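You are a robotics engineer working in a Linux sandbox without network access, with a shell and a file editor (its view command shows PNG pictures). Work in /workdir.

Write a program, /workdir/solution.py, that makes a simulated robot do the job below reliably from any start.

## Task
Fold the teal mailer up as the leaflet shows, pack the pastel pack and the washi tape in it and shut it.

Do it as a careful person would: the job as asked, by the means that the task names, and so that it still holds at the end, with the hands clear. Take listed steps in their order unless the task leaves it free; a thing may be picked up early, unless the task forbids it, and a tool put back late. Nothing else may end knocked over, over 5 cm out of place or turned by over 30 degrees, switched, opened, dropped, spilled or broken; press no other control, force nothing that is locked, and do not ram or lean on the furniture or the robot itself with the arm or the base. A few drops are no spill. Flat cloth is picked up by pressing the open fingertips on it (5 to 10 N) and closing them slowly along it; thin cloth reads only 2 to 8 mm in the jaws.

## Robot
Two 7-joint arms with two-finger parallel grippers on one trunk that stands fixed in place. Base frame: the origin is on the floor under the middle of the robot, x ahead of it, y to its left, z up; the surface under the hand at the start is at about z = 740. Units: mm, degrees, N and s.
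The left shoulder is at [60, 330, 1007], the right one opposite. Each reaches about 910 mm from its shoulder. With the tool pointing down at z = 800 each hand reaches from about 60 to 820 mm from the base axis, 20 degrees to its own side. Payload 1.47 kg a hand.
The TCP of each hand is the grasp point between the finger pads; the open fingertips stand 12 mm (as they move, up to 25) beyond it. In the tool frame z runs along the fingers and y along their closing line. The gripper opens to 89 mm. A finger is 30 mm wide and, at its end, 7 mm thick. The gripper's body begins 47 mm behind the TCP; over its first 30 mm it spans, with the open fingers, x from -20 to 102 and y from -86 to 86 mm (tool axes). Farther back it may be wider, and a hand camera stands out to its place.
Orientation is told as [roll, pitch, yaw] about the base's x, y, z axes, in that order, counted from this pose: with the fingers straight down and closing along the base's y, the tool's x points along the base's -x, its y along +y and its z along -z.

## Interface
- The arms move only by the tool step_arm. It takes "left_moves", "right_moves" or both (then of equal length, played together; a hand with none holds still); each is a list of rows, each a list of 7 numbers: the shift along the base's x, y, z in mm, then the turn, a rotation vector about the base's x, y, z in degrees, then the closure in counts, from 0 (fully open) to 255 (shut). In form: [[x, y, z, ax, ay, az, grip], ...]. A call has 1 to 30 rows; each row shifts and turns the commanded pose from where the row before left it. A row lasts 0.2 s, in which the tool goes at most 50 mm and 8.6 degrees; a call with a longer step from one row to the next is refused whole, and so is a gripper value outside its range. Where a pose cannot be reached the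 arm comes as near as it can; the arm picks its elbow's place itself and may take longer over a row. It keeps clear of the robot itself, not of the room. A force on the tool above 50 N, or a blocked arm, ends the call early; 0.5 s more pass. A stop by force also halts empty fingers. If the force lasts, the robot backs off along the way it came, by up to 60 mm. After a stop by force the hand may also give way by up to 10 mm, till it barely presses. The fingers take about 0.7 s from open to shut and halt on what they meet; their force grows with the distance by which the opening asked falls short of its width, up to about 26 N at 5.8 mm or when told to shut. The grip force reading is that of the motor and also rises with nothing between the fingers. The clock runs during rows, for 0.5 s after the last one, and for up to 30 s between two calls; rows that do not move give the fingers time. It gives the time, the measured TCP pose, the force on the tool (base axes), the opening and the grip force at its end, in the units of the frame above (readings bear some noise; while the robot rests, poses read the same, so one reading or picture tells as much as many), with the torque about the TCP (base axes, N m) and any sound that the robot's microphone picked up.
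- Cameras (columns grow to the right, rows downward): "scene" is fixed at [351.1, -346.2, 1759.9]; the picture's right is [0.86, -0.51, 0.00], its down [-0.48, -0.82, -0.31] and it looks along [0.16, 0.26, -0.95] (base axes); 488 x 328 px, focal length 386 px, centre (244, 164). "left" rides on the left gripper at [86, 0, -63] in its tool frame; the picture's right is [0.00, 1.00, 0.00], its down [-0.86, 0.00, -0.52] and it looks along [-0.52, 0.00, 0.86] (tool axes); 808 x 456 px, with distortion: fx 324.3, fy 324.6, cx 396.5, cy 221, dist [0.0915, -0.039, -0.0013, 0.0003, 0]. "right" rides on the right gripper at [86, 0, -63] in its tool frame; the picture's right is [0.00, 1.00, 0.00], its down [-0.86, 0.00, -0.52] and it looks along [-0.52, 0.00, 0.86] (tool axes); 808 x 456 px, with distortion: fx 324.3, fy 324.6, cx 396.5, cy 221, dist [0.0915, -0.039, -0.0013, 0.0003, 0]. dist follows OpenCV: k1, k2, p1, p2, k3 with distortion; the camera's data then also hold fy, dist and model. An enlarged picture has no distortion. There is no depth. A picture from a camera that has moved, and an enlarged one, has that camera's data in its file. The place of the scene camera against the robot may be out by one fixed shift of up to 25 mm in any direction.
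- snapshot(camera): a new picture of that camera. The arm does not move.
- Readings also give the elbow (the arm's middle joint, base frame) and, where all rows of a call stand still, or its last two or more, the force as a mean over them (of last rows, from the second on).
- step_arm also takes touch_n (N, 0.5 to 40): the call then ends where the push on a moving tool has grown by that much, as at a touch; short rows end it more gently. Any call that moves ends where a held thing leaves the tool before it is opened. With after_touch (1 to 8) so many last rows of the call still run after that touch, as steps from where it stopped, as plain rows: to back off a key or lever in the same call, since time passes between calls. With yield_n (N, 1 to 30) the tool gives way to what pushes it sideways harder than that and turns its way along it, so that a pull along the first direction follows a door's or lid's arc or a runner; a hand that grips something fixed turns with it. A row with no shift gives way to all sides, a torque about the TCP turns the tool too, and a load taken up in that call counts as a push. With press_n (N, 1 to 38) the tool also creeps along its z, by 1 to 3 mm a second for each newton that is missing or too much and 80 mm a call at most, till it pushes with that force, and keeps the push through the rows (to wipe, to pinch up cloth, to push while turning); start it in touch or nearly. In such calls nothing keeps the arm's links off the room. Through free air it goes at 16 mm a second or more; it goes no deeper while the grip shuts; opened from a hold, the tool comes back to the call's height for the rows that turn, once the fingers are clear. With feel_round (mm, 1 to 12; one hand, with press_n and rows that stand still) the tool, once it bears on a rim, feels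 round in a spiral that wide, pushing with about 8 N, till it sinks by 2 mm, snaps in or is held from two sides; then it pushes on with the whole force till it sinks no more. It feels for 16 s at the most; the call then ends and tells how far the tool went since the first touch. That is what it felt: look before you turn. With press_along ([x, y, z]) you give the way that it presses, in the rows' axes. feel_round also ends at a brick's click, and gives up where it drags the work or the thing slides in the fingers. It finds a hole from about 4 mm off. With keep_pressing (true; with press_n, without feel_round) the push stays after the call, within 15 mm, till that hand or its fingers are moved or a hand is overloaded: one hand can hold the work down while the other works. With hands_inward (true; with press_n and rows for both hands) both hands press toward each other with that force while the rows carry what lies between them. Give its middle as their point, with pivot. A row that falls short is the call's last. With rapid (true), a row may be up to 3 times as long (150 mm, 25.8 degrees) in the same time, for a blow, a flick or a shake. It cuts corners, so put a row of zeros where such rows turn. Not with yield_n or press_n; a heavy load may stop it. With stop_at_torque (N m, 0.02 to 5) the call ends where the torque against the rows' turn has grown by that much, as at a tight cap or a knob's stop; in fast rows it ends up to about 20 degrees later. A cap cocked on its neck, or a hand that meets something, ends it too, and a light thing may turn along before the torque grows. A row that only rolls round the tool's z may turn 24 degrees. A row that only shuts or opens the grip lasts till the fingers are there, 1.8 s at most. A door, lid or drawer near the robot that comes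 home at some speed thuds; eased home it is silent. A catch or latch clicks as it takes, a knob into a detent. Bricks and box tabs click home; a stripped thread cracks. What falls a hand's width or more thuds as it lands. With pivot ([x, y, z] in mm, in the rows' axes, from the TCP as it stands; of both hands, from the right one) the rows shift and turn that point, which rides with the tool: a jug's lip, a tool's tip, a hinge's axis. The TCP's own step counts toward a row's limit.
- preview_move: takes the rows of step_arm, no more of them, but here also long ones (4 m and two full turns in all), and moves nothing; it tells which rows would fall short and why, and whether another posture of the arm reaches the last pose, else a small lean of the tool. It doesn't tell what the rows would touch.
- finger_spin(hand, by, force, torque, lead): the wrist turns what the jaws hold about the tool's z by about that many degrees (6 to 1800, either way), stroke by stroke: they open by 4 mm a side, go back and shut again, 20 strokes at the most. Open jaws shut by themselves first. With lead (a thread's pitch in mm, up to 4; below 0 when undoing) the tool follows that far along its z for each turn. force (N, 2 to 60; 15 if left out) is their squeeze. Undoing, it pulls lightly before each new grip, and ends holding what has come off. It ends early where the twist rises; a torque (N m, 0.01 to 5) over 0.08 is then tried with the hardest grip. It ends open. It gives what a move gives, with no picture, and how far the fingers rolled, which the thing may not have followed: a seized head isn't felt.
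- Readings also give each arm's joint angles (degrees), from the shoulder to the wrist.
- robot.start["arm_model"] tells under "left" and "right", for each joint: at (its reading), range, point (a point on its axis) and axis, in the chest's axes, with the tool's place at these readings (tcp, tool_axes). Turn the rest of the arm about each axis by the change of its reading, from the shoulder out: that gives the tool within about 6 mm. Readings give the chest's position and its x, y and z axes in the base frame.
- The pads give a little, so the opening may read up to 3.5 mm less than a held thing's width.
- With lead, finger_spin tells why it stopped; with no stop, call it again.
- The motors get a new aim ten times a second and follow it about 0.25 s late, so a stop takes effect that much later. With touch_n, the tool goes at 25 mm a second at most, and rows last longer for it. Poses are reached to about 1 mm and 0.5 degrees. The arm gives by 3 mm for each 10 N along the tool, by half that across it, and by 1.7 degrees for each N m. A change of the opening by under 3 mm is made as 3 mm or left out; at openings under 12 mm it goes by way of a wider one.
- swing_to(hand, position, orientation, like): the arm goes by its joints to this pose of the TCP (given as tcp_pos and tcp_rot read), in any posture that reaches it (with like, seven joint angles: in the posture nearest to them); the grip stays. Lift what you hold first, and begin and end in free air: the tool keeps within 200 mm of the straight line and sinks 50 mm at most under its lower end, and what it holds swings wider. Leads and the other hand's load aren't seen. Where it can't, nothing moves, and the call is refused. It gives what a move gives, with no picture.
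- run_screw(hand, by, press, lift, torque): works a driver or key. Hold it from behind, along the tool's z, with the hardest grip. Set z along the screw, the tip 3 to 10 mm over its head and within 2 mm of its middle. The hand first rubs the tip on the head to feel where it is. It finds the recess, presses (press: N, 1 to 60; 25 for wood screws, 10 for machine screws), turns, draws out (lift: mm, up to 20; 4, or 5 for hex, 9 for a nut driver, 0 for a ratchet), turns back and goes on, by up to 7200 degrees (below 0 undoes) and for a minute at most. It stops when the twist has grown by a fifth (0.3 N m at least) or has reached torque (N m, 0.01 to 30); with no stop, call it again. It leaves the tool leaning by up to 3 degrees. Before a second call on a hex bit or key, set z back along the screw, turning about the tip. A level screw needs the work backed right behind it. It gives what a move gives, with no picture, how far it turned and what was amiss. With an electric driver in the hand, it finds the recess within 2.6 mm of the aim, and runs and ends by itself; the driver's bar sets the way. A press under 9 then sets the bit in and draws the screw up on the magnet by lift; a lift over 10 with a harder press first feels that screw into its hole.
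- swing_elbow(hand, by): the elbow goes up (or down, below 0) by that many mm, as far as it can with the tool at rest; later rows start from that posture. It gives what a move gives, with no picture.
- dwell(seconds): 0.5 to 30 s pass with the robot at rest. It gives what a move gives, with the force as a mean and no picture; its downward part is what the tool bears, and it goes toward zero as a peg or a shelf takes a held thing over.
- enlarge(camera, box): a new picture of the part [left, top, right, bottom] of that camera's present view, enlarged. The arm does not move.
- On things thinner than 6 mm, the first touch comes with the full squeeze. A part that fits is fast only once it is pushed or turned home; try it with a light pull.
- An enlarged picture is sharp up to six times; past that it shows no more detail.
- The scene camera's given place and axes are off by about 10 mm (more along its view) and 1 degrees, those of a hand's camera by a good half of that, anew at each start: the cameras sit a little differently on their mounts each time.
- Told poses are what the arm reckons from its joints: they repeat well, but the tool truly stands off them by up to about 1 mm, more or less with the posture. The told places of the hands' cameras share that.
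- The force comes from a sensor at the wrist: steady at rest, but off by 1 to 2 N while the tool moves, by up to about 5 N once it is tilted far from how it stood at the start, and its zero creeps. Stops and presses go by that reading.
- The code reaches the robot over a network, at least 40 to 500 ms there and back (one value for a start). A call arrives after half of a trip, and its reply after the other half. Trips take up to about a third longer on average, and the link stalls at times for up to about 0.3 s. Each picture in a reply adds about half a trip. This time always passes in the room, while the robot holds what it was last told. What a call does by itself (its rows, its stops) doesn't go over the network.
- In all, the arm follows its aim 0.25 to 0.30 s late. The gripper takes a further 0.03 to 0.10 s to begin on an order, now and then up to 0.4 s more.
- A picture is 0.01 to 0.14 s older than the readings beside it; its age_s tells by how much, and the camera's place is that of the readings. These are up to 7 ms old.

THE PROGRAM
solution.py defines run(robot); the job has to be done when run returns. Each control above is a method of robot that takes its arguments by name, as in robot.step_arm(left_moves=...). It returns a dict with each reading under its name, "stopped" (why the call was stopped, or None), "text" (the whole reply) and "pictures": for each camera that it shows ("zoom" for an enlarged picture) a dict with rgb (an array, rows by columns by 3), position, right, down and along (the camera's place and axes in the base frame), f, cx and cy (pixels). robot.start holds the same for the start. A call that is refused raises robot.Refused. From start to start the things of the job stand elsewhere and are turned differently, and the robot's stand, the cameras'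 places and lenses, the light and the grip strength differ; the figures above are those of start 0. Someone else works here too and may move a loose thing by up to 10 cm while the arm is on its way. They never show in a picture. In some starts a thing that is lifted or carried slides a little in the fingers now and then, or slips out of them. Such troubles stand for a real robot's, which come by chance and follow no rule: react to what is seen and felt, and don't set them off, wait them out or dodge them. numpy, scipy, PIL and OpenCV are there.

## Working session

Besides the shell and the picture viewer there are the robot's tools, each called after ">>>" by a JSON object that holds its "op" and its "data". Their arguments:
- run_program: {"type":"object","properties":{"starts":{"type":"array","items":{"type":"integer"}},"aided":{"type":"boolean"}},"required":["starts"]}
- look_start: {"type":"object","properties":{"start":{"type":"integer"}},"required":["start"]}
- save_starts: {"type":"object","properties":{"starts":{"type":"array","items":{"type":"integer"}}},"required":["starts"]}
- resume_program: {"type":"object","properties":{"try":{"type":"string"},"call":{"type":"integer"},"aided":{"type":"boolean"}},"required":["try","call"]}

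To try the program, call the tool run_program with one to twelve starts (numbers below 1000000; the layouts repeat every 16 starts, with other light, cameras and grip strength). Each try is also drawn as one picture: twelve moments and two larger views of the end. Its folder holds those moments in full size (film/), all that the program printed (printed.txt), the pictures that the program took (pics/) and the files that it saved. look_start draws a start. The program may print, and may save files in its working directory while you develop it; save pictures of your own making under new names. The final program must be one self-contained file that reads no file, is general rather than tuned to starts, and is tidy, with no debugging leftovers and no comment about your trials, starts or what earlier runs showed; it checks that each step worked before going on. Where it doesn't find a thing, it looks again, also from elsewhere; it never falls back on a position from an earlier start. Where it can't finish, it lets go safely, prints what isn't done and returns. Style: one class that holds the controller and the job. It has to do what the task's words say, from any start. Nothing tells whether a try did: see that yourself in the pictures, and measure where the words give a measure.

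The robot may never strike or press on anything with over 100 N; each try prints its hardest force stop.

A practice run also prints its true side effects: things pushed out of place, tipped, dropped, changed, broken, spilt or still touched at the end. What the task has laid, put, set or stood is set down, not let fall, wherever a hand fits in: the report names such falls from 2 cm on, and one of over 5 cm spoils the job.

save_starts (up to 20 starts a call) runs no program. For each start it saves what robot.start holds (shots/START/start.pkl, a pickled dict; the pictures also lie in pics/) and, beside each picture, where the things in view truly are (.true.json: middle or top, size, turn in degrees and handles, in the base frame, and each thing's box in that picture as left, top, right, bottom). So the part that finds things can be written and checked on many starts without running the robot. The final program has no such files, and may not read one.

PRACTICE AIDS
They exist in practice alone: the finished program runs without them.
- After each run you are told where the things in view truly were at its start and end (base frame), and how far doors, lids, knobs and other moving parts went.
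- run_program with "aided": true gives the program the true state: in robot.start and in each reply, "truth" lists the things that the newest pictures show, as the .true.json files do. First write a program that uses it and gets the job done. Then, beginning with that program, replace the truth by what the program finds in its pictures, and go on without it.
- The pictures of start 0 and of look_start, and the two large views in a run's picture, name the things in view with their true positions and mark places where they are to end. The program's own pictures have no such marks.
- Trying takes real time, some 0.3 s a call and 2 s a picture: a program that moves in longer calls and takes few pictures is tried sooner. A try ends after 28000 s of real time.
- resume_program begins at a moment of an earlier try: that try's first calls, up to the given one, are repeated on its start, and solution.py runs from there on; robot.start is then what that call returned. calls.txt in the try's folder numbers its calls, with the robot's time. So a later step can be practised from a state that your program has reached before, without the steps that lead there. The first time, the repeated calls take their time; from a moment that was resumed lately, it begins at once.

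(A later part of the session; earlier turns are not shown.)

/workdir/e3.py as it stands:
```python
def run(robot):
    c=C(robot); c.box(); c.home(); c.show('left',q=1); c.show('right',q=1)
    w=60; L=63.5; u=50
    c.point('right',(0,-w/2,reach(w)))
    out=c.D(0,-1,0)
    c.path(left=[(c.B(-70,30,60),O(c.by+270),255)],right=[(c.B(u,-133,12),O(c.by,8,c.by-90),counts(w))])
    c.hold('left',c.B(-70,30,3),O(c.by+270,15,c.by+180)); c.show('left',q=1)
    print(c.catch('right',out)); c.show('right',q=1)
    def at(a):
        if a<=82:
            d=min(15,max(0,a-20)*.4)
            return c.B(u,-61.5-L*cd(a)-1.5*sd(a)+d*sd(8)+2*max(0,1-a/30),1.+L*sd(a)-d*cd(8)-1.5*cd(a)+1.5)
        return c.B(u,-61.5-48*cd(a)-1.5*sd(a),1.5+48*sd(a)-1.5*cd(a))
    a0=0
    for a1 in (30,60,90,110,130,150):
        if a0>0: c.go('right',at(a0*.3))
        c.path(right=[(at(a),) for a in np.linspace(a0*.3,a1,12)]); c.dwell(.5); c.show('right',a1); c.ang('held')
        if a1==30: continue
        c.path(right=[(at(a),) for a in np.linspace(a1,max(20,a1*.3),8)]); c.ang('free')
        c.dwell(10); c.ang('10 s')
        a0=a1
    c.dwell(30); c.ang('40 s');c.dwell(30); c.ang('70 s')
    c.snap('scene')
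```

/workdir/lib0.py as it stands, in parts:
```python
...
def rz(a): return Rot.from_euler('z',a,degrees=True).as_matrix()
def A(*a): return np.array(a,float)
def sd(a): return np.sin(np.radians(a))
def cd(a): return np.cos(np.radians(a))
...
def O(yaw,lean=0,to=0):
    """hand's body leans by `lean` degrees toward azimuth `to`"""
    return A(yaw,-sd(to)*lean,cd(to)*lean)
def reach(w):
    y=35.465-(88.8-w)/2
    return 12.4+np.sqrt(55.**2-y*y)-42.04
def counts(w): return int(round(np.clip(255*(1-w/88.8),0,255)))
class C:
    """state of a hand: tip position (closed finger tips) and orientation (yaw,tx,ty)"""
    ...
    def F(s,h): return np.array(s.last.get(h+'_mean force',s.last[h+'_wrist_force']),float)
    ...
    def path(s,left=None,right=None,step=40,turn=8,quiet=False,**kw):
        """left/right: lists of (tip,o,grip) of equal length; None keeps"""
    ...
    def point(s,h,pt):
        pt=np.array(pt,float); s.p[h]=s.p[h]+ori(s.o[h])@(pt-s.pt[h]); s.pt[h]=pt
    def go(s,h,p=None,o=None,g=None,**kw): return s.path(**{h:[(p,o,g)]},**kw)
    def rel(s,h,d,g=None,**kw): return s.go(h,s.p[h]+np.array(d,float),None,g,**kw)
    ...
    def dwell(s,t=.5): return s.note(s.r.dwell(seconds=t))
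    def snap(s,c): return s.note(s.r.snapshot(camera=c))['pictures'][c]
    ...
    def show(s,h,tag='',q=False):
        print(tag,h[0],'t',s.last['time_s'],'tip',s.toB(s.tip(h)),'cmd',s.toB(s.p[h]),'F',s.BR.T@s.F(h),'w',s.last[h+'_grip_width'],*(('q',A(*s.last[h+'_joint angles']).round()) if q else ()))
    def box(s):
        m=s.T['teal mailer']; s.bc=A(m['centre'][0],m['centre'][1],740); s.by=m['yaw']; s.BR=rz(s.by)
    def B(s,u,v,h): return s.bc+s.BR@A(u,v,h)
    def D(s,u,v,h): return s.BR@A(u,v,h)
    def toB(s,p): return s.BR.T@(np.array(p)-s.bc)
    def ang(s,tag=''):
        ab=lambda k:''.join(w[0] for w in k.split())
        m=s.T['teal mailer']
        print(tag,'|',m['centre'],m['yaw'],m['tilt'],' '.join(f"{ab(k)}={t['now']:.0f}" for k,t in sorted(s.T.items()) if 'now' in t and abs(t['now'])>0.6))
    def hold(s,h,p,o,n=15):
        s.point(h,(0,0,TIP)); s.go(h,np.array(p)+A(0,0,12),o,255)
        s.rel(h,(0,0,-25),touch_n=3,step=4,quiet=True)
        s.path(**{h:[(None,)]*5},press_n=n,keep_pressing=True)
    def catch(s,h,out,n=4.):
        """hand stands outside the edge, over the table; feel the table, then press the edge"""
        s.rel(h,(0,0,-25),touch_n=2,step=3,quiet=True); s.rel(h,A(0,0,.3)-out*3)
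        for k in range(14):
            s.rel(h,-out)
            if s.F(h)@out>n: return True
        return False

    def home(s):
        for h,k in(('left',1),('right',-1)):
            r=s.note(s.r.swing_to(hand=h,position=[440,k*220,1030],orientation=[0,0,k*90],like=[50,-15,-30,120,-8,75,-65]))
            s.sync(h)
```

>>> {"op": "run_program", "data": {"starts": [4], "aided": true}}

```text
start 4: the program ran to its end; ended at 185 s after 51 calls; force stops 0; side effects: swap box is still touched; picture: runs/011_start4/film.png
truly, at the start (base frame, mm): teal mailer middle [570.0, 53.0, 741.0], turned -106.0 degrees; pastel pack middle [655.0, 358.0, 749.0], turned 105.0 degrees; teal mailer inside top [574.0, 52.0, 743.0], turned -106.0 degrees; washi tape middle [606.0, -286.0, 749.0], turned -56.0 degrees; teal mailer right inner wall middle [514.0, -138.0, 741.0], turned to 0.0 degrees (shut 90.0, open 0.0); teal mailer right wall top middle [524.0, -105.0, 741.0], turned to 0.0 degrees (shut 90.0, open 0.0); teal mailer right front ear middle [448.0, -39.0, 741.0], turned to -0.0 degrees (shut 90.0, open 0.0); teal mailer right outer wall middle [534.0, -72.0, 741.0], turned to 0.0 degrees (shut 90.0, open 0.0); teal mailer right back ear middle [624.0, -90.0, 741.0], turned to 0.0 degrees (shut 90.0, open 0.0); teal mailer front wall middle [481.0, 79.0, 741.0], turned to 0.0 degrees (shut 90.0, open 0.0); teal mailer right lid wing middle [717.0, -105.0, 741.0], turned to 0.0 degrees (shut 90.0, open 0.0); teal mailer back wall middle [660.0, 27.0, 741.0], turned to -0.0 degrees (shut 90.0, open 0.0)
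truly, at the end (base frame, mm): teal mailer middle [574.0, 51.0, 741.0], turned -106.0 degrees; pastel pack middle [655.0, 358.0, 749.0], turned 105.0 degrees; teal mailer inside top [577.0, 50.0, 743.0], turned -106.0 degrees; washi tape middle [606.0, -286.0, 749.0], turned -56.0 degrees; teal mailer left outer wall middle [610.0, 176.0, 742.0], turned to 0.0 degrees (shut 90.0, open 0.0); teal mailer front wall middle [485.0, 77.0, 742.0], turned to 0.0 degrees (shut 90.0, open 0.0); teal mailer left back ear middle [696.0, 142.0, 742.0], turned to 0.0 degrees (shut 90.0, open 0.0); teal mailer right front ear middle [451.0, -41.0, 742.0], turned to -0.0 degrees (shut 90.0, open 0.0); teal mailer left wall top middle [620.0, 209.0, 742.0], turned to -0.0 degrees (shut 90.0, open 0.0); teal mailer back wall middle [663.0, 25.0, 741.0], turned to 0.0 degrees (shut 90.0, open 0.0); teal mailer left inner wall middle [630.0, 242.0, 742.0], turned to -0.0 degrees (shut 90.0, open 0.0); teal mailer right outer wall middle [537.0, -74.0, 742.0], turned to -0.0 degrees (shut 90.0, open 0.0); teal mailer left front ear middle [520.0, 194.0, 742.0], turned to 0.0 degrees (shut 90.0, open 0.0); teal mailer right wall top middle [527.0, -107.0, 742.0], turned to -0.0 degrees (shut 90.0, open 0.0); teal mailer left lid wing middle [783.0, 105.0, 741.0], turned to 0.0 degrees (shut 90.0, open 0.0); teal mailer lid middle [751.0, -1.0, 742.0], turned to -0.0 degrees (shut 90.0, open 0.0)
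truly, parts that move: teal mailer right inner wall turns from 90 (shut) to 0 (open) degrees: 0 at the start, 0 to 0 on the way, -0 at the end; teal mailer right wall top turns from 90 (shut) to 0 (open) degrees: 0 at the start, 0 to 0 on the way, -0 at the end; teal mailer right front ear turns from 90 (shut) to 0 (open) degrees: -0 at the start, -0 to -0 on the way, -0 at the end; teal mailer right outer wall turns from 90 (shut) to 0 (open) degrees: 0 at the start, 0 to 0 on the way, -0 at the end; teal mailer right back ear turns from 90 (shut) to 0 (open) degrees: 0 at the start, 0 to 0 on the way, -0 at the end; teal mailer front wall turns from 90 (shut) to 0 (open) degrees: 0 at the start, 0 to 0 on the way, 0 at the end; teal mailer right lid wing turns from 90 (shut) to 0 (open) degrees: 0 at the start, 0 to 0 on the way, 0 at the end; teal mailer back wall turns from 90 (shut) to 0 (open) degrees: -0 at the start, -0 to -0 on the way, 0 at the end
 l t 7.0 tip [-124.9 -170.7  264.9] cmd [-124.8 -170.7  264.8] F [-0.3 -0.3  0. ] w 88.8 q [ 47. -18. -27. 123.  -8.  74. -66.]
 r t 7.0 tip [298.6 -49.5 264.9] cmd [298.6 -49.5 264.9] F [-0.   0.1  0.2] w 88.8 q [ 48. -18. -28. 123.  -9.  74. -66.]
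 l t 14.3 tip [-69.   32.    2.4] cmd [-69.   32.    2.4] F [-1.8 -4.9 11.6] w 0.0 q [ 31.  42. -18.  94.  35.  51. -22.]
False
 r t 29.5 tip [  49.5 -116.4    3.1] cmd [  49.5 -117.1    0.8] F [ 0.5 -1.8  4.2] w 60.5 q [ 57.  30. -15. 115.   1.  32. -30.]
30 r t 33.7 tip [  50.5 -115.8   28.6] cmd [  50.  -116.7   29. ] F [0.3 0.3 0.2] w 60.0
held | [573.0, 51.0, 741.0] -106.0 0 
60 r t 37.9 tip [ 50.3 -91.1  41.5] cmd [ 50.  -92.5  41.9] F [0.3 0.1 0.4] w 60.0
held | [573.0, 51.0, 741.0] -106.0 0 
free | [573.0, 51.0, 741.0] -106.0 0 
10 s | [573.0, 51.0, 741.0] -106.0 0 
90 r t 56.1 tip [ 50.5 -62.5  49.5] cmd [ 50.  -63.   49.5] F [0.3 0.1 0.3] w 60.0
held | [573.0, 51.0, 741.0] -106.0 0 
free | [573.0, 51.0, 741.0] -106.0 0 
10 s | [573.0, 51.0, 741.0] -106.0 0 
110 r t 74.1 tip [ 50.1 -45.9  46.7] cmd [ 50.  -46.5  47.1] F [0.5 0.2 0.2] w 60.0
held | [573.0, 51.0, 741.0] -106.0 0 
free | [573.0, 51.0, 741.0] -106.0 0 
10 s | [573.0, 51.0, 741.0] -106.0 0 
130 r t 92.1 tip [ 50.3 -31.1  38.4] cmd [ 50.  -31.8  39.2] F [0.3 0.1 0.3] w 60.0
held | [573.0, 51.0, 741.0] -106.0 0 
free | [573.0, 51.0, 741.0] -106.0 0 
10 s | [574.0, 51.0, 741.0] -106.0 0 
150 r t 110.1 tip [ 50.4 -19.9  26.2] cmd [ 50.  -20.7  26.8] F [0.5 0.1 0.3] w 60.0
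held | [574.0, 51.0, 741.0] -106.0 0 
free | [574.0, 51.0, 741.0] -106.0 0 
10 s | [574.0, 51.0, 741.0] -106.0 0 
40 s | [574.0, 51.0, 741.0] -106.0 0 
70 s | [574.0, 51.0, 741.0] -106.0 0
```

```bash
cd /workdir; python3 - <<'E'
s=open('lib0.py').read()
s=s.replace("s.rel(h,A(0,0,.3)-out*3)","s.show(h,'table'); s.rel(h,A(0,0,-.6)-out*2); s.show(h)")
s=s.replace("            s.rel(h,-out)\n","            s.rel(h,-out); s.show(h)\n")
open('lib0.py','w').write(s)
s=open('e3.py').read()
s=s.replace("w=60","w=80").replace("O(c.by,8,","O(c.by,4,").replace("c.B(u,-133,12)","c.B(u,-130,12)").replace("(8)","(4)").replace("c.catch('right',out)","c.catch('right',out,5)")
s=s.replace("c.show('left',q=1)\n    print","c.show('left',q=1); c.box()\n    print")
open('e3.py','w').write(s)
E
cat lib0.py e3.py > solution.py
```

```text
(no output)
```

>>> {"op": "run_program", "data": {"starts": [4], "aided": true}}

```text
start 4: the program ran to its end; ended at 182 s after 48 calls; force stops 0; side effects: swap box is still touched; picture: runs/012_start4/film.png
truly, at the start (base frame, mm): teal mailer middle [570.0, 53.0, 741.0], turned -106.0 degrees; pastel pack middle [655.0, 358.0, 749.0], turned 105.0 degrees; teal mailer inside top [574.0, 52.0, 743.0], turned -106.0 degrees; washi tape middle [606.0, -286.0, 749.0], turned -56.0 degrees; teal mailer right inner wall middle [514.0, -138.0, 741.0], turned to 0.0 degrees (shut 90.0, open 0.0); teal mailer right wall top middle [524.0, -105.0, 741.0], turned to 0.0 degrees (shut 90.0, open 0.0); teal mailer right front ear middle [448.0, -39.0, 741.0], turned to -0.0 degrees (shut 90.0, open 0.0); teal mailer right outer wall middle [534.0, -72.0, 741.0], turned to 0.0 degrees (shut 90.0, open 0.0); teal mailer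 right back ear middle [624.0, -90.0, 741.0], turned to 0.0 degrees (shut 90.0, open 0.0); teal mailer front wall middle [481.0, 79.0, 741.0], turned to 0.0 degrees (shut 90.0, open 0.0); teal mailer right lid wing middle [717.0, -105.0, 741.0], turned to 0.0 degrees (shut 90.0, open 0.0); teal mailer back wall middle [660.0, 27.0, 741.0], turned to -0.0 degrees (shut 90.0, open 0.0)
truly, at the end (base frame, mm): teal mailer middle [574.0, 51.0, 741.0], turned -106.0 degrees; pastel pack middle [655.0, 358.0, 749.0], turned 105.0 degrees; teal mailer inside top [578.0, 50.0, 743.0], turned -106.0 degrees; washi tape middle [606.0, -286.0, 749.0], turned -56.0 degrees; teal mailer left outer wall middle [610.0, 176.0, 742.0], turned to 0.0 degrees (shut 90.0, open 0.0); teal mailer front wall middle [485.0, 76.0, 742.0], turned to 1.1 degrees (shut 90.0, open 0.0); teal mailer left back ear middle [696.0, 144.0, 742.0], turned to 0.0 degrees (shut 90.0, open 0.0); teal mailer right front ear middle [453.0, -42.0, 742.0], turned to -0.0 degrees (shut 90.0, open 0.0); teal mailer left wall top middle [619.0, 209.0, 742.0], turned to -0.0 degrees (shut 90.0, open 0.0); teal mailer back wall middle [664.0, 25.0, 741.0], turned to 0.0 degrees (shut 90.0, open 0.0); teal mailer right outer wall middle [539.0, -74.0, 742.0], turned to 0.0 degrees (shut 90.0, open 0.0); teal mailer left inner wall middle [629.0, 242.0, 742.0], turned to -0.0 degrees (shut 90.0, open 0.0); teal mailer left front ear middle [519.0, 193.0, 742.0], turned to -0.0 degrees (shut 90.0, open 0.0); teal mailer right wall top middle [529.0, -108.0, 742.0], turned to -0.0 degrees (shut 90.0, open 0.0); teal mailer left lid wing middle [783.0, 107.0, 741.0], turned to 0.0 degrees (shut 90.0, open 0.0);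 teal mailer right inner wall middle [520.0, -141.0, 742.0], turned to -0.0 degrees (shut 90.0, open 0.0)
truly, parts that move: teal mailer right inner wall turns from 90 (shut) to 0 (open) degrees: 0 at the start, 0 to 0 on the way, -0 at the end; teal mailer right wall top turns from 90 (shut) to 0 (open) degrees: 0 at the start, 0 to 0 on the way, -0 at the end; teal mailer right front ear turns from 90 (shut) to 0 (open) degrees: -0 at the start, -0 to -0 on the way, -0 at the end; teal mailer right outer wall turns from 90 (shut) to 0 (open) degrees: 0 at the start, 0 to 0.1 on the way, 0 at the end; teal mailer right back ear turns from 90 (shut) to 0 (open) degrees: 0 at the start, 0 to 0 on the way, 0 at the end; teal mailer front wall turns from 90 (shut) to 0 (open) degrees: 0 at the start, 0 to 1.3 on the way, 1.1 at the end; teal mailer right lid wing turns from 90 (shut) to 0 (open) degrees: 0 at the start, 0 to 0 on the way, 0 at the end; teal mailer back wall turns from 90 (shut) to 0 (open) degrees: -0 at the start, -0 to -0 on the way, 0 at the end
 0.6] w 80.0
 r t 17.1 tip [  49.5 -130.2    0.1] cmd [  49.8 -130.7   -0.4] F [0.2 0.2 1.9] w 80.0
 r t 18.0 tip [  49.5 -130.    -0.1] cmd [  49.8 -129.7   -0.4] F [ 0.5 -1.2  2.2] w 80.3
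 r t 18.9 tip [  49.4 -129.1   -0. ] cmd [  49.8 -128.7   -0.4] F [-0.1 -0.9  2.1] w 80.3
 r t 19.7 tip [  50.  -127.4   -0. ] cmd [  49.8 -127.7   -0.4] F [-0.2 -0.8  2.6] w 80.3
 r t 20.6 tip [  50.1 -127.    -0.1] cmd [  49.8 -126.7   -0.4] F [ 0.2 -1.5  2.9] w 80.3
 r t 21.5 tip [  50.7 -125.5   -0. ] cmd [  49.8 -125.7   -0.4] F [ 0.5 -1.1  2.5] w 80.3
 r t 22.3 tip [  50.2 -124.8    0. ] cmd [  49.8 -124.7   -0.4] F [ 0.6 -1.4  2.5] w 80.3
 r t 23.2 tip [  50.2 -124.5   -0. ] cmd [  49.8 -123.7   -0.4] F [ 0.9 -2.3  1.1] w 80.3
 r t 24.1 tip [  50.5 -123.9   -0.1] cmd [  49.8 -122.7   -0.4] F [ 2.3 -3.5  2.6] w 80.8
 r t 24.9 tip [  50.8 -123.    -0.2] cmd [  49.8 -121.7   -0.4] F [ 1.2 -3.6  1.4] w 80.8
 r t 25.8 tip [  51.1 -122.2   -0.1] cmd [  49.8 -120.7   -0.4] F [ 2.  -3.8  1.3] w 80.8
 r t 26.9 tip [  51.1 -121.7   -0.1] cmd [  49.8 -119.7   -0.4] F [ 2.6 -5.3  1.7] w 81.3
True
 r t 26.9 tip [  51.1 -121.7   -0.1] cmd [  49.8 -119.7   -0.4] F [ 2.6 -5.3  1.7] w 81.3 q [ 56.  33. -15. 111.   8.  36. -38.]
30 r t 31.1 tip [  49.9 -116.2   29. ] cmd [  50. -117.   29.] F [ 0.4  0.2 -0.1] w 80.0
held | [574.0, 51.0, 741.0] -106.0 0 fw=1
60 r t 35.3 tip [ 50.5 -92.6  41.3] cmd [ 50.  -93.5  41.8] F [0.1 0.1 0.1] w 80.0
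held | [574.0, 51.0, 741.0] -106.0 0 fw=1
free | [574.0, 51.0, 741.0] -106.0 0 fw=1
10 s | [574.0, 51.0, 741.0] -106.0 0 fw=1
90 r t 53.3 tip [ 49.8 -62.4  49. ] cmd [ 50.  -63.   49.5] F [ 0.5 -0.   0.3] w 80.0
held | [574.0, 51.0, 741.0] -106.0 0 fw=1
free | [574.0, 51.0, 741.0] -106.0 0 fw=1
10 s | [574.0, 51.0, 741.0] -106.0 0 fw=1
110 r t 71.3 tip [ 49.8 -45.7  47. ] cmd [ 50.  -46.5  47.1] F [ 0.4 -0.1 -0. ] w 80.0
held | [574.0, 51.0, 741.0] -106.0 0 fw=1
free | [574.0, 51.0, 741.0] -106.0 0 fw=1
10 s | [574.0, 51.0, 741.0] -106.0 0 fw=1
130 r t 89.3 tip [ 50.  -31.3  39.3] cmd [ 50.  -31.8  39.2] F [ 0.6 -0.1  0.1] w 80.0
held | [574.0, 51.0, 741.0] -106.0 0 fw=1
free | [574.0, 51.0, 741.0] -106.0 0 fw=1
10 s | [574.0, 51.0, 741.0] -106.0 0 fw=1
150 r t 107.3 tip [ 50.  -19.2  27.3] cmd [ 50.  -20.7  26.8] F [ 4.  -1.6  3.3] w 80.0
held | [574.0, 51.0, 741.0] -106.0 0 fw=1
free | [574.0, 51.0, 741.0] -106.0 0 fw=1
10 s | [574.0, 51.0, 741.0] -106.0 0 fw=1
40 s | [574.0, 51.0, 741.0] -106.0 0 fw=1
70 s | [574.0, 51.0, 741.0] -106.0 0 fw=1
```

```bash
cd /workdir; cat > e3.py <<'E'
def run(robot):
    c=C(robot); c.box(); c.home()
    w=80; L=63.5; u=35
    c.point('right',(0,-w/2,reach(w)))
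    out=c.D(0,-1,0)
    c.path(left=[(c.B(-40,20,40),O(c.by+270,15,c.by+180),255)],right=[(c.B(u,-135,22),O(c.by,4,c.by-90),counts(w))])
    c.hold('left',c.B(-40,20,3),O(c.by+270,15,c.by+180),25); c.show('left',q=1); c.box()
    c.go('right',c.B(u,-129,6))
    print(c.catch('right',out,4.5)); c.show('right',q=1); c.box()
    e=c.toB(c.p['right'])[1]+125
    def at(a):
        if a<=82:
            d=min(15,max(0,a-20)*.4)
            return c.B(u,-61.5-L*cd(a)-1.5*sd(a)+d*sd(4)+e*max(0,1-a/60),0.+L*sd(a)-d*cd(4)-1.5*cd(a)+1.5)
        return c.B(u,-61.5-48*cd(a)-1.5*sd(a),1.5+48*sd(a)-1.5*cd(a))
    a0=0
    for a1 in (30,60,90,110,130,150):
        c.path(right=[(at(a),) for a in np.linspace(a0,a1,10)]+[(None,)]*3); c.show('right',a1); c.ang('held')
        if c.T['front wall']['now']<10: return
        a0=a1
        if a1==30: continue
        a0=a1*.4
        c.path(right=[(at(a),) for a in np.linspace(a1,a0,6)]); c.ang('free')
        c.dwell(2); c.ang('2 s')
    c.dwell(10); c.ang('12 s');c.dwell(10); c.ang('22 s')
E
cat lib0.py e3.py > solution.py
```

```text
(no output)
```

>>> {"op": "run_program", "data": {"starts": [4], "aided": true}}

```text
start 4: the program ran to its end; ended at 28 s after 18 calls; force stops 0; side effects: swap box is still touched; picture: runs/013_start4/film.png
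truly, at the start (base frame, mm): teal mailer middle [570.0, 53.0, 741.0], turned -106.0 degrees; pastel pack middle [655.0, 358.0, 749.0], turned 105.0 degrees; teal mailer inside top [574.0, 52.0, 743.0], turned -106.0 degrees; washi tape middle [606.0, -286.0, 749.0], turned -56.0 degrees; teal mailer right inner wall middle [514.0, -138.0, 741.0], turned to 0.0 degrees (shut 90.0, open 0.0); teal mailer right wall top middle [524.0, -105.0, 741.0], turned to 0.0 degrees (shut 90.0, open 0.0); teal mailer right front ear middle [448.0, -39.0, 741.0], turned to -0.0 degrees (shut 90.0, open 0.0); teal mailer right outer wall middle [534.0, -72.0, 741.0], turned to 0.0 degrees (shut 90.0, open 0.0); teal mailer right back ear middle [624.0, -90.0, 741.0], turned to 0.0 degrees (shut 90.0, open 0.0); teal mailer front wall middle [481.0, 79.0, 741.0], turned to 0.0 degrees (shut 90.0, open 0.0); teal mailer right lid wing middle [717.0, -105.0, 741.0], turned to 0.0 degrees (shut 90.0, open 0.0); teal mailer back wall middle [660.0, 27.0, 741.0], turned to -0.0 degrees (shut 90.0, open 0.0)
truly, at the end (base frame, mm): teal mailer middle [574.0, 50.0, 741.0], turned -106.0 degrees; pastel pack middle [655.0, 358.0, 749.0], turned 105.0 degrees; teal mailer inside top [578.0, 49.0, 743.0], turned -106.0 degrees; washi tape middle [606.0, -286.0, 749.0], turned -56.0 degrees; teal mailer front wall middle [485.0, 75.0, 742.0], turned to 0.4 degrees (shut 90.0, open 0.0); teal mailer left outer wall middle [610.0, 175.0, 742.0], turned to 0.0 degrees (shut 90.0, open 0.0); teal mailer back wall middle [664.0, 25.0, 741.0], turned to 0.0 degrees (shut 90.0, open 0.0); teal mailer right front ear middle [453.0, -43.0, 742.0], turned to -0.0 degrees (shut 90.0, open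 0.0); teal mailer left back ear middle [696.0, 143.0, 742.0], turned to 0.0 degrees (shut 90.0, open 0.0); teal mailer left wall top middle [619.0, 209.0, 742.0], turned to -0.0 degrees (shut 90.0, open 0.0); teal mailer right outer wall middle [539.0, -75.0, 742.0], turned to 0.0 degrees (shut 90.0, open 0.0); teal mailer left front ear middle [519.0, 193.0, 742.0], turned to 0.0 degrees (shut 90.0, open 0.0); teal mailer left inner wall middle [629.0, 242.0, 742.0], turned to -0.0 degrees (shut 90.0, open 0.0); teal mailer right wall top middle [530.0, -109.0, 742.0], turned to -0.0 degrees (shut 90.0, open 0.0); teal mailer lid middle [752.0, 0.0, 742.0], turned to -0.0 degrees (shut 90.0, open 0.0); teal mailer left lid wing middle [783.0, 106.0, 742.0], turned to 0.0 degrees (shut 90.0, open 0.0)
truly, parts that move: teal mailer right inner wall turns from 90 (shut) to 0 (open) degrees: 0 at the start, 0 to 0 on the way, 0 at the end; teal mailer right wall top turns from 90 (shut) to 0 (open) degrees: 0 at the start, 0 to 0 on the way, -0 at the end; teal mailer right front ear turns from 90 (shut) to 0 (open) degrees: -0 at the start, -0 to -0 on the way, -0 at the end; teal mailer right outer wall turns from 90 (shut) to 0 (open) degrees: 0 at the start, 0 to 0 on the way, 0 at the end; teal mailer right back ear turns from 90 (shut) to 0 (open) degrees: 0 at the start, 0 to 0 on the way, 0 at the end; teal mailer front wall turns from 90 (shut) to 0 (open) degrees: 0 at the start, 0 to 0.4 on the way, 0.4 at the end; teal mailer right lid wing turns from 90 (shut) to 0 (open) degrees: 0 at the start, 0 to 0 on the way, 0 at the end; teal mailer back wall turns from 90 (shut) to 0 (open) degrees: -0 at the start, -0 to -0 on the way, 0 at the end
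 l t 13.9 tip [-39.   22.9   2.5] cmd [-39.   22.9   2.5] F [-2.9 -7.8 18.7] w 0.0 q [ 39.  41. -23.  97.  40.  50. -23.]
table r t 16.4 tip [  34.8 -130.2    0.1] cmd [  34.8 -130.2    0.1] F [0.3 0.1 0.3] w 80.0
 r t 17.2 tip [  34.8 -127.7    0. ] cmd [  34.8 -128.2   -0.5] F [ 0.1 -0.1  1.5] w 80.0
 r t 18.1 tip [  34.8 -127.3    0. ] cmd [  34.8 -127.2   -0.5] F [ 0.2 -1.   1.7] w 80.3
 r t 19.0 tip [  34.5 -125.7    0.2] cmd [  34.8 -126.2   -0.5] F [ 0.  -0.8  1.9] w 80.3
 r t 19.9 tip [  34.5 -124.9    0.1] cmd [  34.8 -125.2   -0.5] F [ 0.1 -1.2  2.4] w 80.3
 r t 20.7 tip [  34.8 -123.6    0. ] cmd [  34.8 -124.2   -0.5] F [-0.5 -1.5  2.1] w 80.3
 r t 21.6 tip [  34.8 -123.3   -0.1] cmd [  34.8 -123.2   -0.5] F [ 0.  -2.6  2.4] w 80.8
 r t 22.5 tip [  35.2 -122.8   -0.3] cmd [  34.8 -122.2   -0.5] F [ 0.9 -4.1  2.8] w 80.8
 r t 23.3 tip [  35.4 -122.3   -0.3] cmd [  34.8 -121.2   -0.5] F [ 0.6 -4.1  1.9] w 80.8
 r t 24.2 tip [  35.7 -122.    -0.3] cmd [  34.8 -120.2   -0.5] F [ 1.8 -5.2  2.3] w 81.3
True
 r t 24.2 tip [  35.7 -122.    -0.3] cmd [  34.8 -120.2   -0.5] F [ 1.8 -5.2  2.3] w 81.3 q [ 56.  35. -15. 108.   9.  37. -37.]
30 r t 27.4 tip [  35.4 -114.3   27.5] cmd [  35.  -115.2   28. ] F [0.2 0.3 0.1] w 80.0
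held | [574.0, 50.0, 741.0] -106.0 0
```

```bash
cd /workdir; tail -4 runs/013_start4/calls.txt; cat > e4.py <<'E'
def run(robot):
    c=C(robot); c.box(); w=80
    c.grip['right']=counts(w); c.point('right',(0,-w/2,reach(w)))
    L=63.5
    c.rel('right',c.D(0,1,0)); c.show('right'); c.show('left')
    p0=c.p['right'].copy()
    for a in (1,2,3,4.5,6,8,10,13,16,20,25,30):
        c.go('right',p0+c.D(0,L*(1-cd(a)),L*sd(a))); c.show('right',a); c.show('left'); print(c.T['front wall']['now'])
E
cat lib0.py e4.py > solution.py
```

```text
15 22.5 s step_arm
16 23.3 s step_arm
17 24.2 s step_arm
18 27.4 s step_arm
```

>>> {"op": "resume_program", "data": {"try": "runs/013_start4", "call": 17, "aided": true}}

```text
start 4: the program ran to its end; ended at 36 s after 13 calls; force stops 0; side effects: swap box is still touched; picture: runs/014_start4/film.png
truly, at the start (base frame, mm): teal mailer middle [570.0, 53.0, 741.0], turned -106.0 degrees; pastel pack middle [655.0, 358.0, 749.0], turned 105.0 degrees; teal mailer inside top [574.0, 52.0, 743.0], turned -106.0 degrees; washi tape middle [606.0, -286.0, 749.0], turned -56.0 degrees; teal mailer right inner wall middle [514.0, -138.0, 741.0], turned to 0.0 degrees (shut 90.0, open 0.0); teal mailer right wall top middle [524.0, -105.0, 741.0], turned to 0.0 degrees (shut 90.0, open 0.0); teal mailer right front ear middle [448.0, -39.0, 741.0], turned to -0.0 degrees (shut 90.0, open 0.0); teal mailer right outer wall middle [534.0, -72.0, 741.0], turned to 0.0 degrees (shut 90.0, open 0.0); teal mailer right back ear middle [624.0, -90.0, 741.0], turned to 0.0 degrees (shut 90.0, open 0.0); teal mailer front wall middle [481.0, 79.0, 741.0], turned to 0.0 degrees (shut 90.0, open 0.0); teal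 mailer right lid wing middle [717.0, -105.0, 741.0], turned to 0.0 degrees (shut 90.0, open 0.0); teal mailer back wall middle [660.0, 27.0, 741.0], turned to -0.0 degrees (shut 90.0, open 0.0)
truly, at the end (base frame, mm): teal mailer middle [575.0, 50.0, 741.0], turned -106.0 degrees; pastel pack middle [655.0, 358.0, 749.0], turned 105.0 degrees; teal mailer inside top [579.0, 49.0, 743.0], turned -106.0 degrees; washi tape middle [606.0, -286.0, 749.0], turned -56.0 degrees; teal mailer front wall middle [486.0, 75.0, 742.0], turned to 0.0 degrees (shut 90.0, open 0.0); teal mailer left outer wall middle [611.0, 175.0, 742.0], turned to 0.0 degrees (shut 90.0, open 0.0); teal mailer back wall middle [665.0, 25.0, 741.0], turned to 0.0 degrees (shut 90.0, open 0.0); teal mailer right front ear middle [454.0, -43.0, 742.0], turned to -0.0 degrees (shut 90.0, open 0.0); teal mailer left back ear middle [697.0, 143.0, 742.0], turned to 0.0 degrees (shut 90.0, open 0.0); teal mailer left wall top middle [620.0, 209.0, 742.0], turned to -0.0 degrees (shut 90.0, open 0.0); teal mailer right outer wall middle [540.0, -75.0, 741.0], turned to 0.0 degrees (shut 90.0, open 0.0); teal mailer left front ear middle [520.0, 193.0, 742.0], turned to 0.0 degrees (shut 90.0, open 0.0); teal mailer left inner wall middle [629.0, 242.0, 742.0], turned to -0.0 degrees (shut 90.0, open 0.0); teal mailer right wall top middle [530.0, -109.0, 742.0], turned to -0.0 degrees (shut 90.0, open 0.0); teal mailer lid middle [753.0, 0.0, 742.0], turned to -0.0 degrees (shut 90.0, open 0.0); teal mailer left lid wing middle [784.0, 106.0, 742.0], turned to 0.0 degrees (shut 90.0, open 0.0)
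truly, parts that move: teal mailer right inner wall turns from 90 (shut) to 0 (open) degrees: 0 at the start, 0 to 0 on the way, 0 at the end; teal mailer right wall top turns from 90 (shut) to 0 (open) degrees: 0 at the start, 0 to 0 on the way, -0 at the end; teal mailer right front ear turns from 90 (shut) to 0 (open) degrees: -0 at the start, -0 to -0 on the way, -0 at the end; teal mailer right outer wall turns from 90 (shut) to 0 (open) degrees: 0 at the start, 0 to 0 on the way, 0 at the end; teal mailer right back ear turns from 90 (shut) to 0 (open) degrees: 0 at the start, 0 to 0 on the way, 0 at the end; teal mailer front wall turns from 90 (shut) to 0 (open) degrees: 0 at the start, 0 to 7 on the way, 0 at the end; teal mailer right lid wing turns from 90 (shut) to 0 (open) degrees: 0 at the start, 0 to 0 on the way, 0 at the end; teal mailer back wall turns from 90 (shut) to 0 (open) degrees: -0 at the start, -0 to -0 on the way, 0 at the end
 r t 25.1 tip [  34.9 -123.    -0.4] cmd [  34.6 -122.5   -0.4] F [ 1.2 -5.8  2.3] w 81.3
 l t 25.1 tip [-40.   21.1   2.4] cmd [-40.1  20.7   2.4] F [-3.4 -5.8 23.4] w 0.0
1 r t 25.9 tip [  35.1 -122.1   -0.2] cmd [  34.6 -122.5    0.7] F [ 1.6 -5.4  1.2] w 81.3
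 l t 25.9 tip [-39.6  21.7   2.2] cmd [-40.1  20.7   2.4] F [-3.4 -6.2 24.5] w 0.0
0.0
2 r t 26.9 tip [  35.3 -121.8    0.2] cmd [  34.6 -122.5    1.9] F [ 1.3 -4.7 -0.1] w 80.8
 l t 26.9 tip [-39.5  22.1   2.2] cmd [-40.1  20.7   2.4] F [-3.4 -5.6 24.3] w 0.0
0.2
3 r t 27.8 tip [  35.4 -121.7    1.2] cmd [  34.6 -122.4    3. ] F [ 1.6 -4.2 -0.4] w 80.8
 l t 27.8 tip [-39.5  22.1   2.2] cmd [-40.1  20.7   2.4] F [-3.3 -5.4 24.3] w 0.0
1.2
4.5 r t 28.7 tip [  35.5 -121.6    2. ] cmd [  34.6 -122.3    4.6] F [ 1.5 -4.1 -0.7] w 80.8
 l t 28.7 tip [-39.5  22.1   2.2] cmd [-40.1  20.7   2.4] F [-3.4 -5.3 24.1] w 0.0
2.0
6 r t 29.6 tip [  35.6 -121.5    3.7] cmd [  34.6 -122.2    6.3] F [ 1.6 -4.  -1. ] w 80.3
 l t 29.6 tip [-39.4  22.2   2.2] cmd [-40.1  20.7   2.4] F [-3.4 -5.1 24. ] w 0.0
3.6
8 r t 30.4 tip [  35.7 -121.1    5.7] cmd [  34.6 -121.9    8.5] F [ 1.1 -4.2 -1.3] w 80.8
 l t 30.4 tip [-39.5  22.5   2.4] cmd [-40.1  20.7   2.4] F [-3.5 -4.6 24.1] w 0.0
5.3
10 r t 31.3 tip [  35.9 -121.1    7.5] cmd [  34.6 -121.6   10.7] F [ 1.2 -3.7 -1.7] w 80.3
 l t 31.3 tip [-39.5  22.5   2.4] cmd [-40.1  20.7   2.4] F [-3.2 -4.1 23.3] w 0.0
7.0
13 r t 32.1 tip [  35.1 -117.3   13.7] cmd [  34.6 -120.9   13.9] F [ 0.1 -0.2 -0.2] w 80.0
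 l t 32.1 tip [-39.5  22.5   2.4] cmd [-40.1  20.7   2.4] F [-3.3 -4.4 23.5] w 0.0
0.0
16 r t 33.0 tip [  34.5 -117.    17.4] cmd [  34.6 -120.1   17.1] F [ 0.6  0.4 -0.1] w 80.0
 l t 33.0 tip [-39.4  22.6   2.4] cmd [-40.1  20.7   2.4] F [-3.6 -4.7 23.8] w 0.0
0.0
20 r t 33.9 tip [  34.6 -115.4   21.4] cmd [  34.6 -118.7   21.4] F [0.3 0.3 0.2] w 80.0
 l t 33.9 tip [-39.4  22.6   2.4] cmd [-40.1  20.7   2.4] F [-3.4 -4.5 23.8] w 0.0
0.0
25 r t 34.8 tip [  34.2 -113.2   26.6] cmd [  34.6 -116.6   26.5] F [0.6 0.4 0.1] w 80.0
 l t 34.8 tip [-39.4  22.6   2.4] cmd [-40.1  20.7   2.4] F [-3.4 -4.4 23.7] w 0.0
0.0
30 r t 35.6 tip [  34.2 -110.6   31.1] cmd [  34.6 -114.    31.4] F [0.2 0.1 0.1] w 80.0
 l t 35.6 tip [-39.4  22.6   2.4] cmd [-40.1  20.7   2.4] F [-3.5 -4.5 24. ] w 0.0
0.0
```

```bash
cd /workdir; cat > e4.py <<'E'
def run(robot):
    c=C(robot); c.box(); w=80
    c.grip['right']=counts(w); c.point('right',(0,-w/2,reach(w)))
    L=63.5; u=35
    for k in range(8):
        c.rel('right',c.D(0,1.5,0)); c.show('right')
        if (c.BR.T@c.F('right'))[1]<-10: break
    c.show('left'); c.box(); c.show('right')
    p0=c.p['right'].copy()
    for a in (3,6,9,12,15,18,21,25,30):
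        c.go('right',p0+c.D(0,L*(1-cd(a)),L*sd(a))); c.show('right',a); print(c.T['front wall']['now'])
    c.box()
    def at(a):
        if a<=82:
            d=min(15,max(0,a-20)*.4)
            return c.B(u,-61.5-L*cd(a)-1.5*sd(a)+d*sd(4),0.+L*sd(a)-d*cd(4)-1.5*cd(a)+1.5)
        return c.B(u,-61.5-48*cd(a)-1.5*sd(a),1.5+48*sd(a)-1.5*cd(a))
    a0=40
    for a1 in (60,90,110,130,150):
        if c.T['front wall']['now']<10: return
        c.path(right=[(at(a),) for a in np.linspace(a0,a1,8)]+[(None,)]*3); c.show('right',a1); c.ang('held')
        a0=a1*.3
        c.path(right=[(at(a),) for a in np.linspace(a1,a0,6)]); c.ang('free'); c.show('right')
        c.dwell(2); c.ang('2 s')
    c.dwell(10); c.ang('12 s')
E
cat lib0.py e4.py > solution.py
```

```text
(no output)
```

>>> {"op": "resume_program", "data": {"try": "runs/013_start4", "call": 17, "aided": true}}

```text
start 4: the program ran to its end; ended at 38 s after 15 calls; force stops 1, the hardest at 50 N; side effects: swap box is still touched; picture: runs/015_start4/film.png
truly, at the start (base frame, mm): teal mailer middle [570.0, 53.0, 741.0], turned -106.0 degrees; pastel pack middle [655.0, 358.0, 749.0], turned 105.0 degrees; teal mailer inside top [574.0, 52.0, 743.0], turned -106.0 degrees; washi tape middle [606.0, -286.0, 749.0], turned -56.0 degrees; teal mailer right inner wall middle [514.0, -138.0, 741.0], turned to 0.0 degrees (shut 90.0, open 0.0); teal mailer right wall top middle [524.0, -105.0, 741.0], turned to 0.0 degrees (shut 90.0, open 0.0); teal mailer right front ear middle [448.0, -39.0, 741.0], turned to -0.0 degrees (shut 90.0, open 0.0); teal mailer right outer wall middle [534.0, -72.0, 741.0], turned to 0.0 degrees (shut 90.0, open 0.0); teal mailer right back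 ear middle [624.0, -90.0, 741.0], turned to 0.0 degrees (shut 90.0, open 0.0); teal mailer front wall middle [481.0, 79.0, 741.0], turned to 0.0 degrees (shut 90.0, open 0.0); teal mailer right lid wing middle [717.0, -105.0, 741.0], turned to 0.0 degrees (shut 90.0, open 0.0); teal mailer back wall middle [660.0, 27.0, 741.0], turned to -0.0 degrees (shut 90.0, open 0.0)
truly, at the end (base frame, mm): teal mailer middle [580.0, 49.0, 741.0], turned -105.0 degrees; pastel pack middle [655.0, 358.0, 749.0], turned 105.0 degrees; teal mailer inside top [584.0, 48.0, 743.0], turned -105.0 degrees; washi tape middle [606.0, -286.0, 749.0], turned -56.0 degrees; teal mailer front wall middle [491.0, 73.0, 742.0], turned to 0.0 degrees (shut 90.0, open 0.0); teal mailer left outer wall middle [614.0, 175.0, 742.0], turned to 0.1 degrees (shut 90.0, open 0.0); teal mailer back wall middle [670.0, 25.0, 741.0], turned to 0.0 degrees (shut 90.0, open 0.0); teal mailer right front ear middle [460.0, -45.0, 742.0], turned to 0.0 degrees (shut 90.0, open 0.0); teal mailer left back ear middle [701.0, 144.0, 742.0], turned to 0.0 degrees (shut 90.0, open 0.0); teal mailer left wall top middle [623.0, 208.0, 742.0], turned to 0.0 degrees (shut 90.0, open 0.0); teal mailer right outer wall middle [547.0, -77.0, 742.0], turned to 0.2 degrees (shut 90.0, open 0.0); teal mailer left front ear middle [523.0, 191.0, 742.0], turned to 0.0 degrees (shut 90.0, open 0.0); teal mailer left inner wall middle [632.0, 241.0, 742.0], turned to 0.0 degrees (shut 90.0, open 0.0); teal mailer right wall top middle [538.0, -110.0, 742.0], turned to -0.0 degrees (shut 90.0, open 0.0); teal mailer lid middle [759.0, 1.0, 741.0], turned to -0.0 degrees (shut 90.0, open 0.0); teal mailer left lid wing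 middle [788.0, 108.0, 742.0], turned to 0.0 degrees (shut 90.0, open 0.0)
truly, parts that move: teal mailer right inner wall turns from 90 (shut) to 0 (open) degrees: 0 at the start, 0 to 0 on the way, 0 at the end; teal mailer right wall top turns from 90 (shut) to 0 (open) degrees: 0 at the start, 0 to 0 on the way, -0 at the end; teal mailer right front ear turns from 90 (shut) to 0 (open) degrees: -0 at the start, -0 to -0 on the way, 0 at the end; teal mailer right outer wall turns from 90 (shut) to 0 (open) degrees: 0 at the start, 0 to 0.2 on the way, 0.2 at the end; teal mailer right back ear turns from 90 (shut) to 0 (open) degrees: 0 at the start, 0 to 0 on the way, 0 at the end; teal mailer front wall turns from 90 (shut) to 0 (open) degrees: 0 at the start, 0 to 0 on the way, 0 at the end; teal mailer right lid wing turns from 90 (shut) to 0 (open) degrees: 0 at the start, 0 to 0 on the way, 0 at the end; teal mailer back wall turns from 90 (shut) to 0 (open) degrees: -0 at the start, -0 to -0 on the way, 0 at the end
 r t 25.1 tip [  34.9 -122.6   -0.2] cmd [  34.6 -122.    -0.4] F [ 1.2 -6.1  2.4] w 81.3
 r t 25.9 tip [  35.2 -121.3   -0.4] cmd [  34.6 -120.5   -0.4] F [ 2.2 -7.   3.2] w 81.6
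 r t 26.9 tip [  35.4 -120.6   -0.4] cmd [  34.6 -119.    -0.4] F [ 1.8 -7.5  3.4] w 81.6
 r t 27.8 tip [  35.8 -119.5   -0.4] cmd [  34.6 -117.5   -0.4] F [ 3.2 -8.4  4.1] w 81.9
 r t 28.7 tip [  35.7 -119.1   -0.6] cmd [  34.6 -116.    -0.4] F [ 3.5 -9.3  4.5] w 81.9
 r t 29.6 tip [  35.7 -118.3   -0.7] cmd [  34.6 -114.5   -0.4] F [  4.5 -10.6   4.9] w 82.4
 l t 29.6 tip [-39.7  23.8   2.4] cmd [-40.1  20.7   2.4] F [-4.  -1.3 23.4] w 0.0
 r t 29.6 tip [  35.8 -122.4   -0.7] cmd [  34.8 -118.6   -0.4] F [  4.5 -10.6   4.9] w 82.4
  # ['stops so far: 1, the hardest at 50 N', 'stopped in row 1 (left hand): the force on the tool passed its limit at 50 N (the readings are from after the stop); the commanded pose is now the measured one']
3 r t 30.5 tip [  36.3 -120.6   -0.1] cmd [  36.3 -120.6   -0.1] F [0.5 0.7 1. ] w 80.0
0.0
  # ['stops so far: 1, the hardest at 50 N']
6 r t 31.4 tip [  34.6 -119.4    5.7] cmd [  34.8 -118.3    6.3] F [ 0.5  0.3 -0.2] w 80.0
0.0
  # ['stops so far: 1, the hardest at 50 N']
9 r t 32.3 tip [  34.6 -119.6    8.7] cmd [  34.8 -117.9    9.6] F [ 0.2 -0.  -0.2] w 80.0
0.0
  # ['stops so far: 1, the hardest at 50 N']
12 r t 33.1 tip [  34.5 -118.1   12.6] cmd [  34.8 -117.3   12.8] F [0.4 0.1 0. ] w 80.0
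0.0
  # ['stops so far: 1, the hardest at 50 N']
15 r t 34.0 tip [  34.8 -118.7   15.9] cmd [  34.8 -116.5   16.1] F [0.3 0.3 0.1] w 80.0
0.0
  # ['stops so far: 1, the hardest at 50 N']
18 r t 34.9 tip [  34.6 -116.5   18.8] cmd [  34.8 -115.5   19.3] F [0.7 0.2 0.2] w 80.0
0.0
  # ['stops so far: 1, the hardest at 50 N']
21 r t 35.8 tip [  34.8 -115.4   21.9] cmd [  34.8 -114.4   22.4] F [ 0.2 -0.  -0.2] w 80.0
0.0
  # ['stops so far: 1, the hardest at 50 N']
25 r t 36.6 tip [  34.8 -114.    26.1] cmd [  34.8 -112.7   26.5] F [0.3 0.1 0.3] w 80.0
0.0
  # ['stops so far: 1, the hardest at 50 N']
30 r t 37.5 tip [  34.8 -111.    30.8] cmd [  34.8 -110.1   31.4] F [0.5 0.2 0. ] w 80.0
0.0
```

```bash
cd /workdir; cat >> lib0.py <<'E'
    def drag(s,h,xy,yaw,hy,at=(0,0),n=10):
        """press with open fingers at box point `at` (hand yaw hy at the end), bring box to xy,yaw"""
        s.box(); dy=(yaw-s.by+180)%360-180
        s.point(h,(0,0,reach(88.8)))
        s.go(h,s.B(*at,25),O(hy-dy),0)
        s.rel(h,(0,0,-30),touch_n=3,step=4,quiet=True)
        s.path(**{h:[(None,)]*2},press_n=n)
        p=A(*xy,0)+rz(yaw)@A(*at,0); p[2]=s.p[h][2]
        s.go(h,p,O(hy),step=12,turn=4,press_n=n); s.show(h,'dragged',1)
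        s.rel(h,(0,0,30)); s.box(); s.ang()
E
cat > e5.py <<'E'
def run(robot):
    c=C(robot); c.box(); c.home()
    c.drag('left',(320,0),-90,90)
    c.go('left',c.B(-40,25,60),O(180,15,90),255)
    c.hold('left',c.B(-40,25,3),O(180,15,90),12); c.show('left',q=1); c.box()
    c.go('right',c.B(175,-95,60),O(-90,35,-90),255); c.show('right',q=1)
    c.snap('right')
    c.go('right',c.B(175,-95,-12));c.show('right',q=1)
    def at(a,r=42): return c.B(95.5+r*cd(a)+8*sd(a),-95,1.2+r*sd(a)-8*cd(a))
    c.go('right',at(-15)); c.show('right'); c.ang()
    a0=-15
    for a1 in (15,30,45,60,90,110,130,150):
        c.path(right=[(at(a),) for a in np.linspace(a0,a1,6)]+[(None,)]*2); c.show('right',a1); c.ang('held')
        if a1>20 and c.T['right front ear']['now']<10: return
        a0=max(-15,a1-80)
        c.path(right=[(at(a),) for a in np.linspace(a1,a0,5)]); c.ang('free')
    c.dwell(10); c.ang('10 s')
E
cat lib0.py e5.py > solution.py
```

```text
(no output)
```

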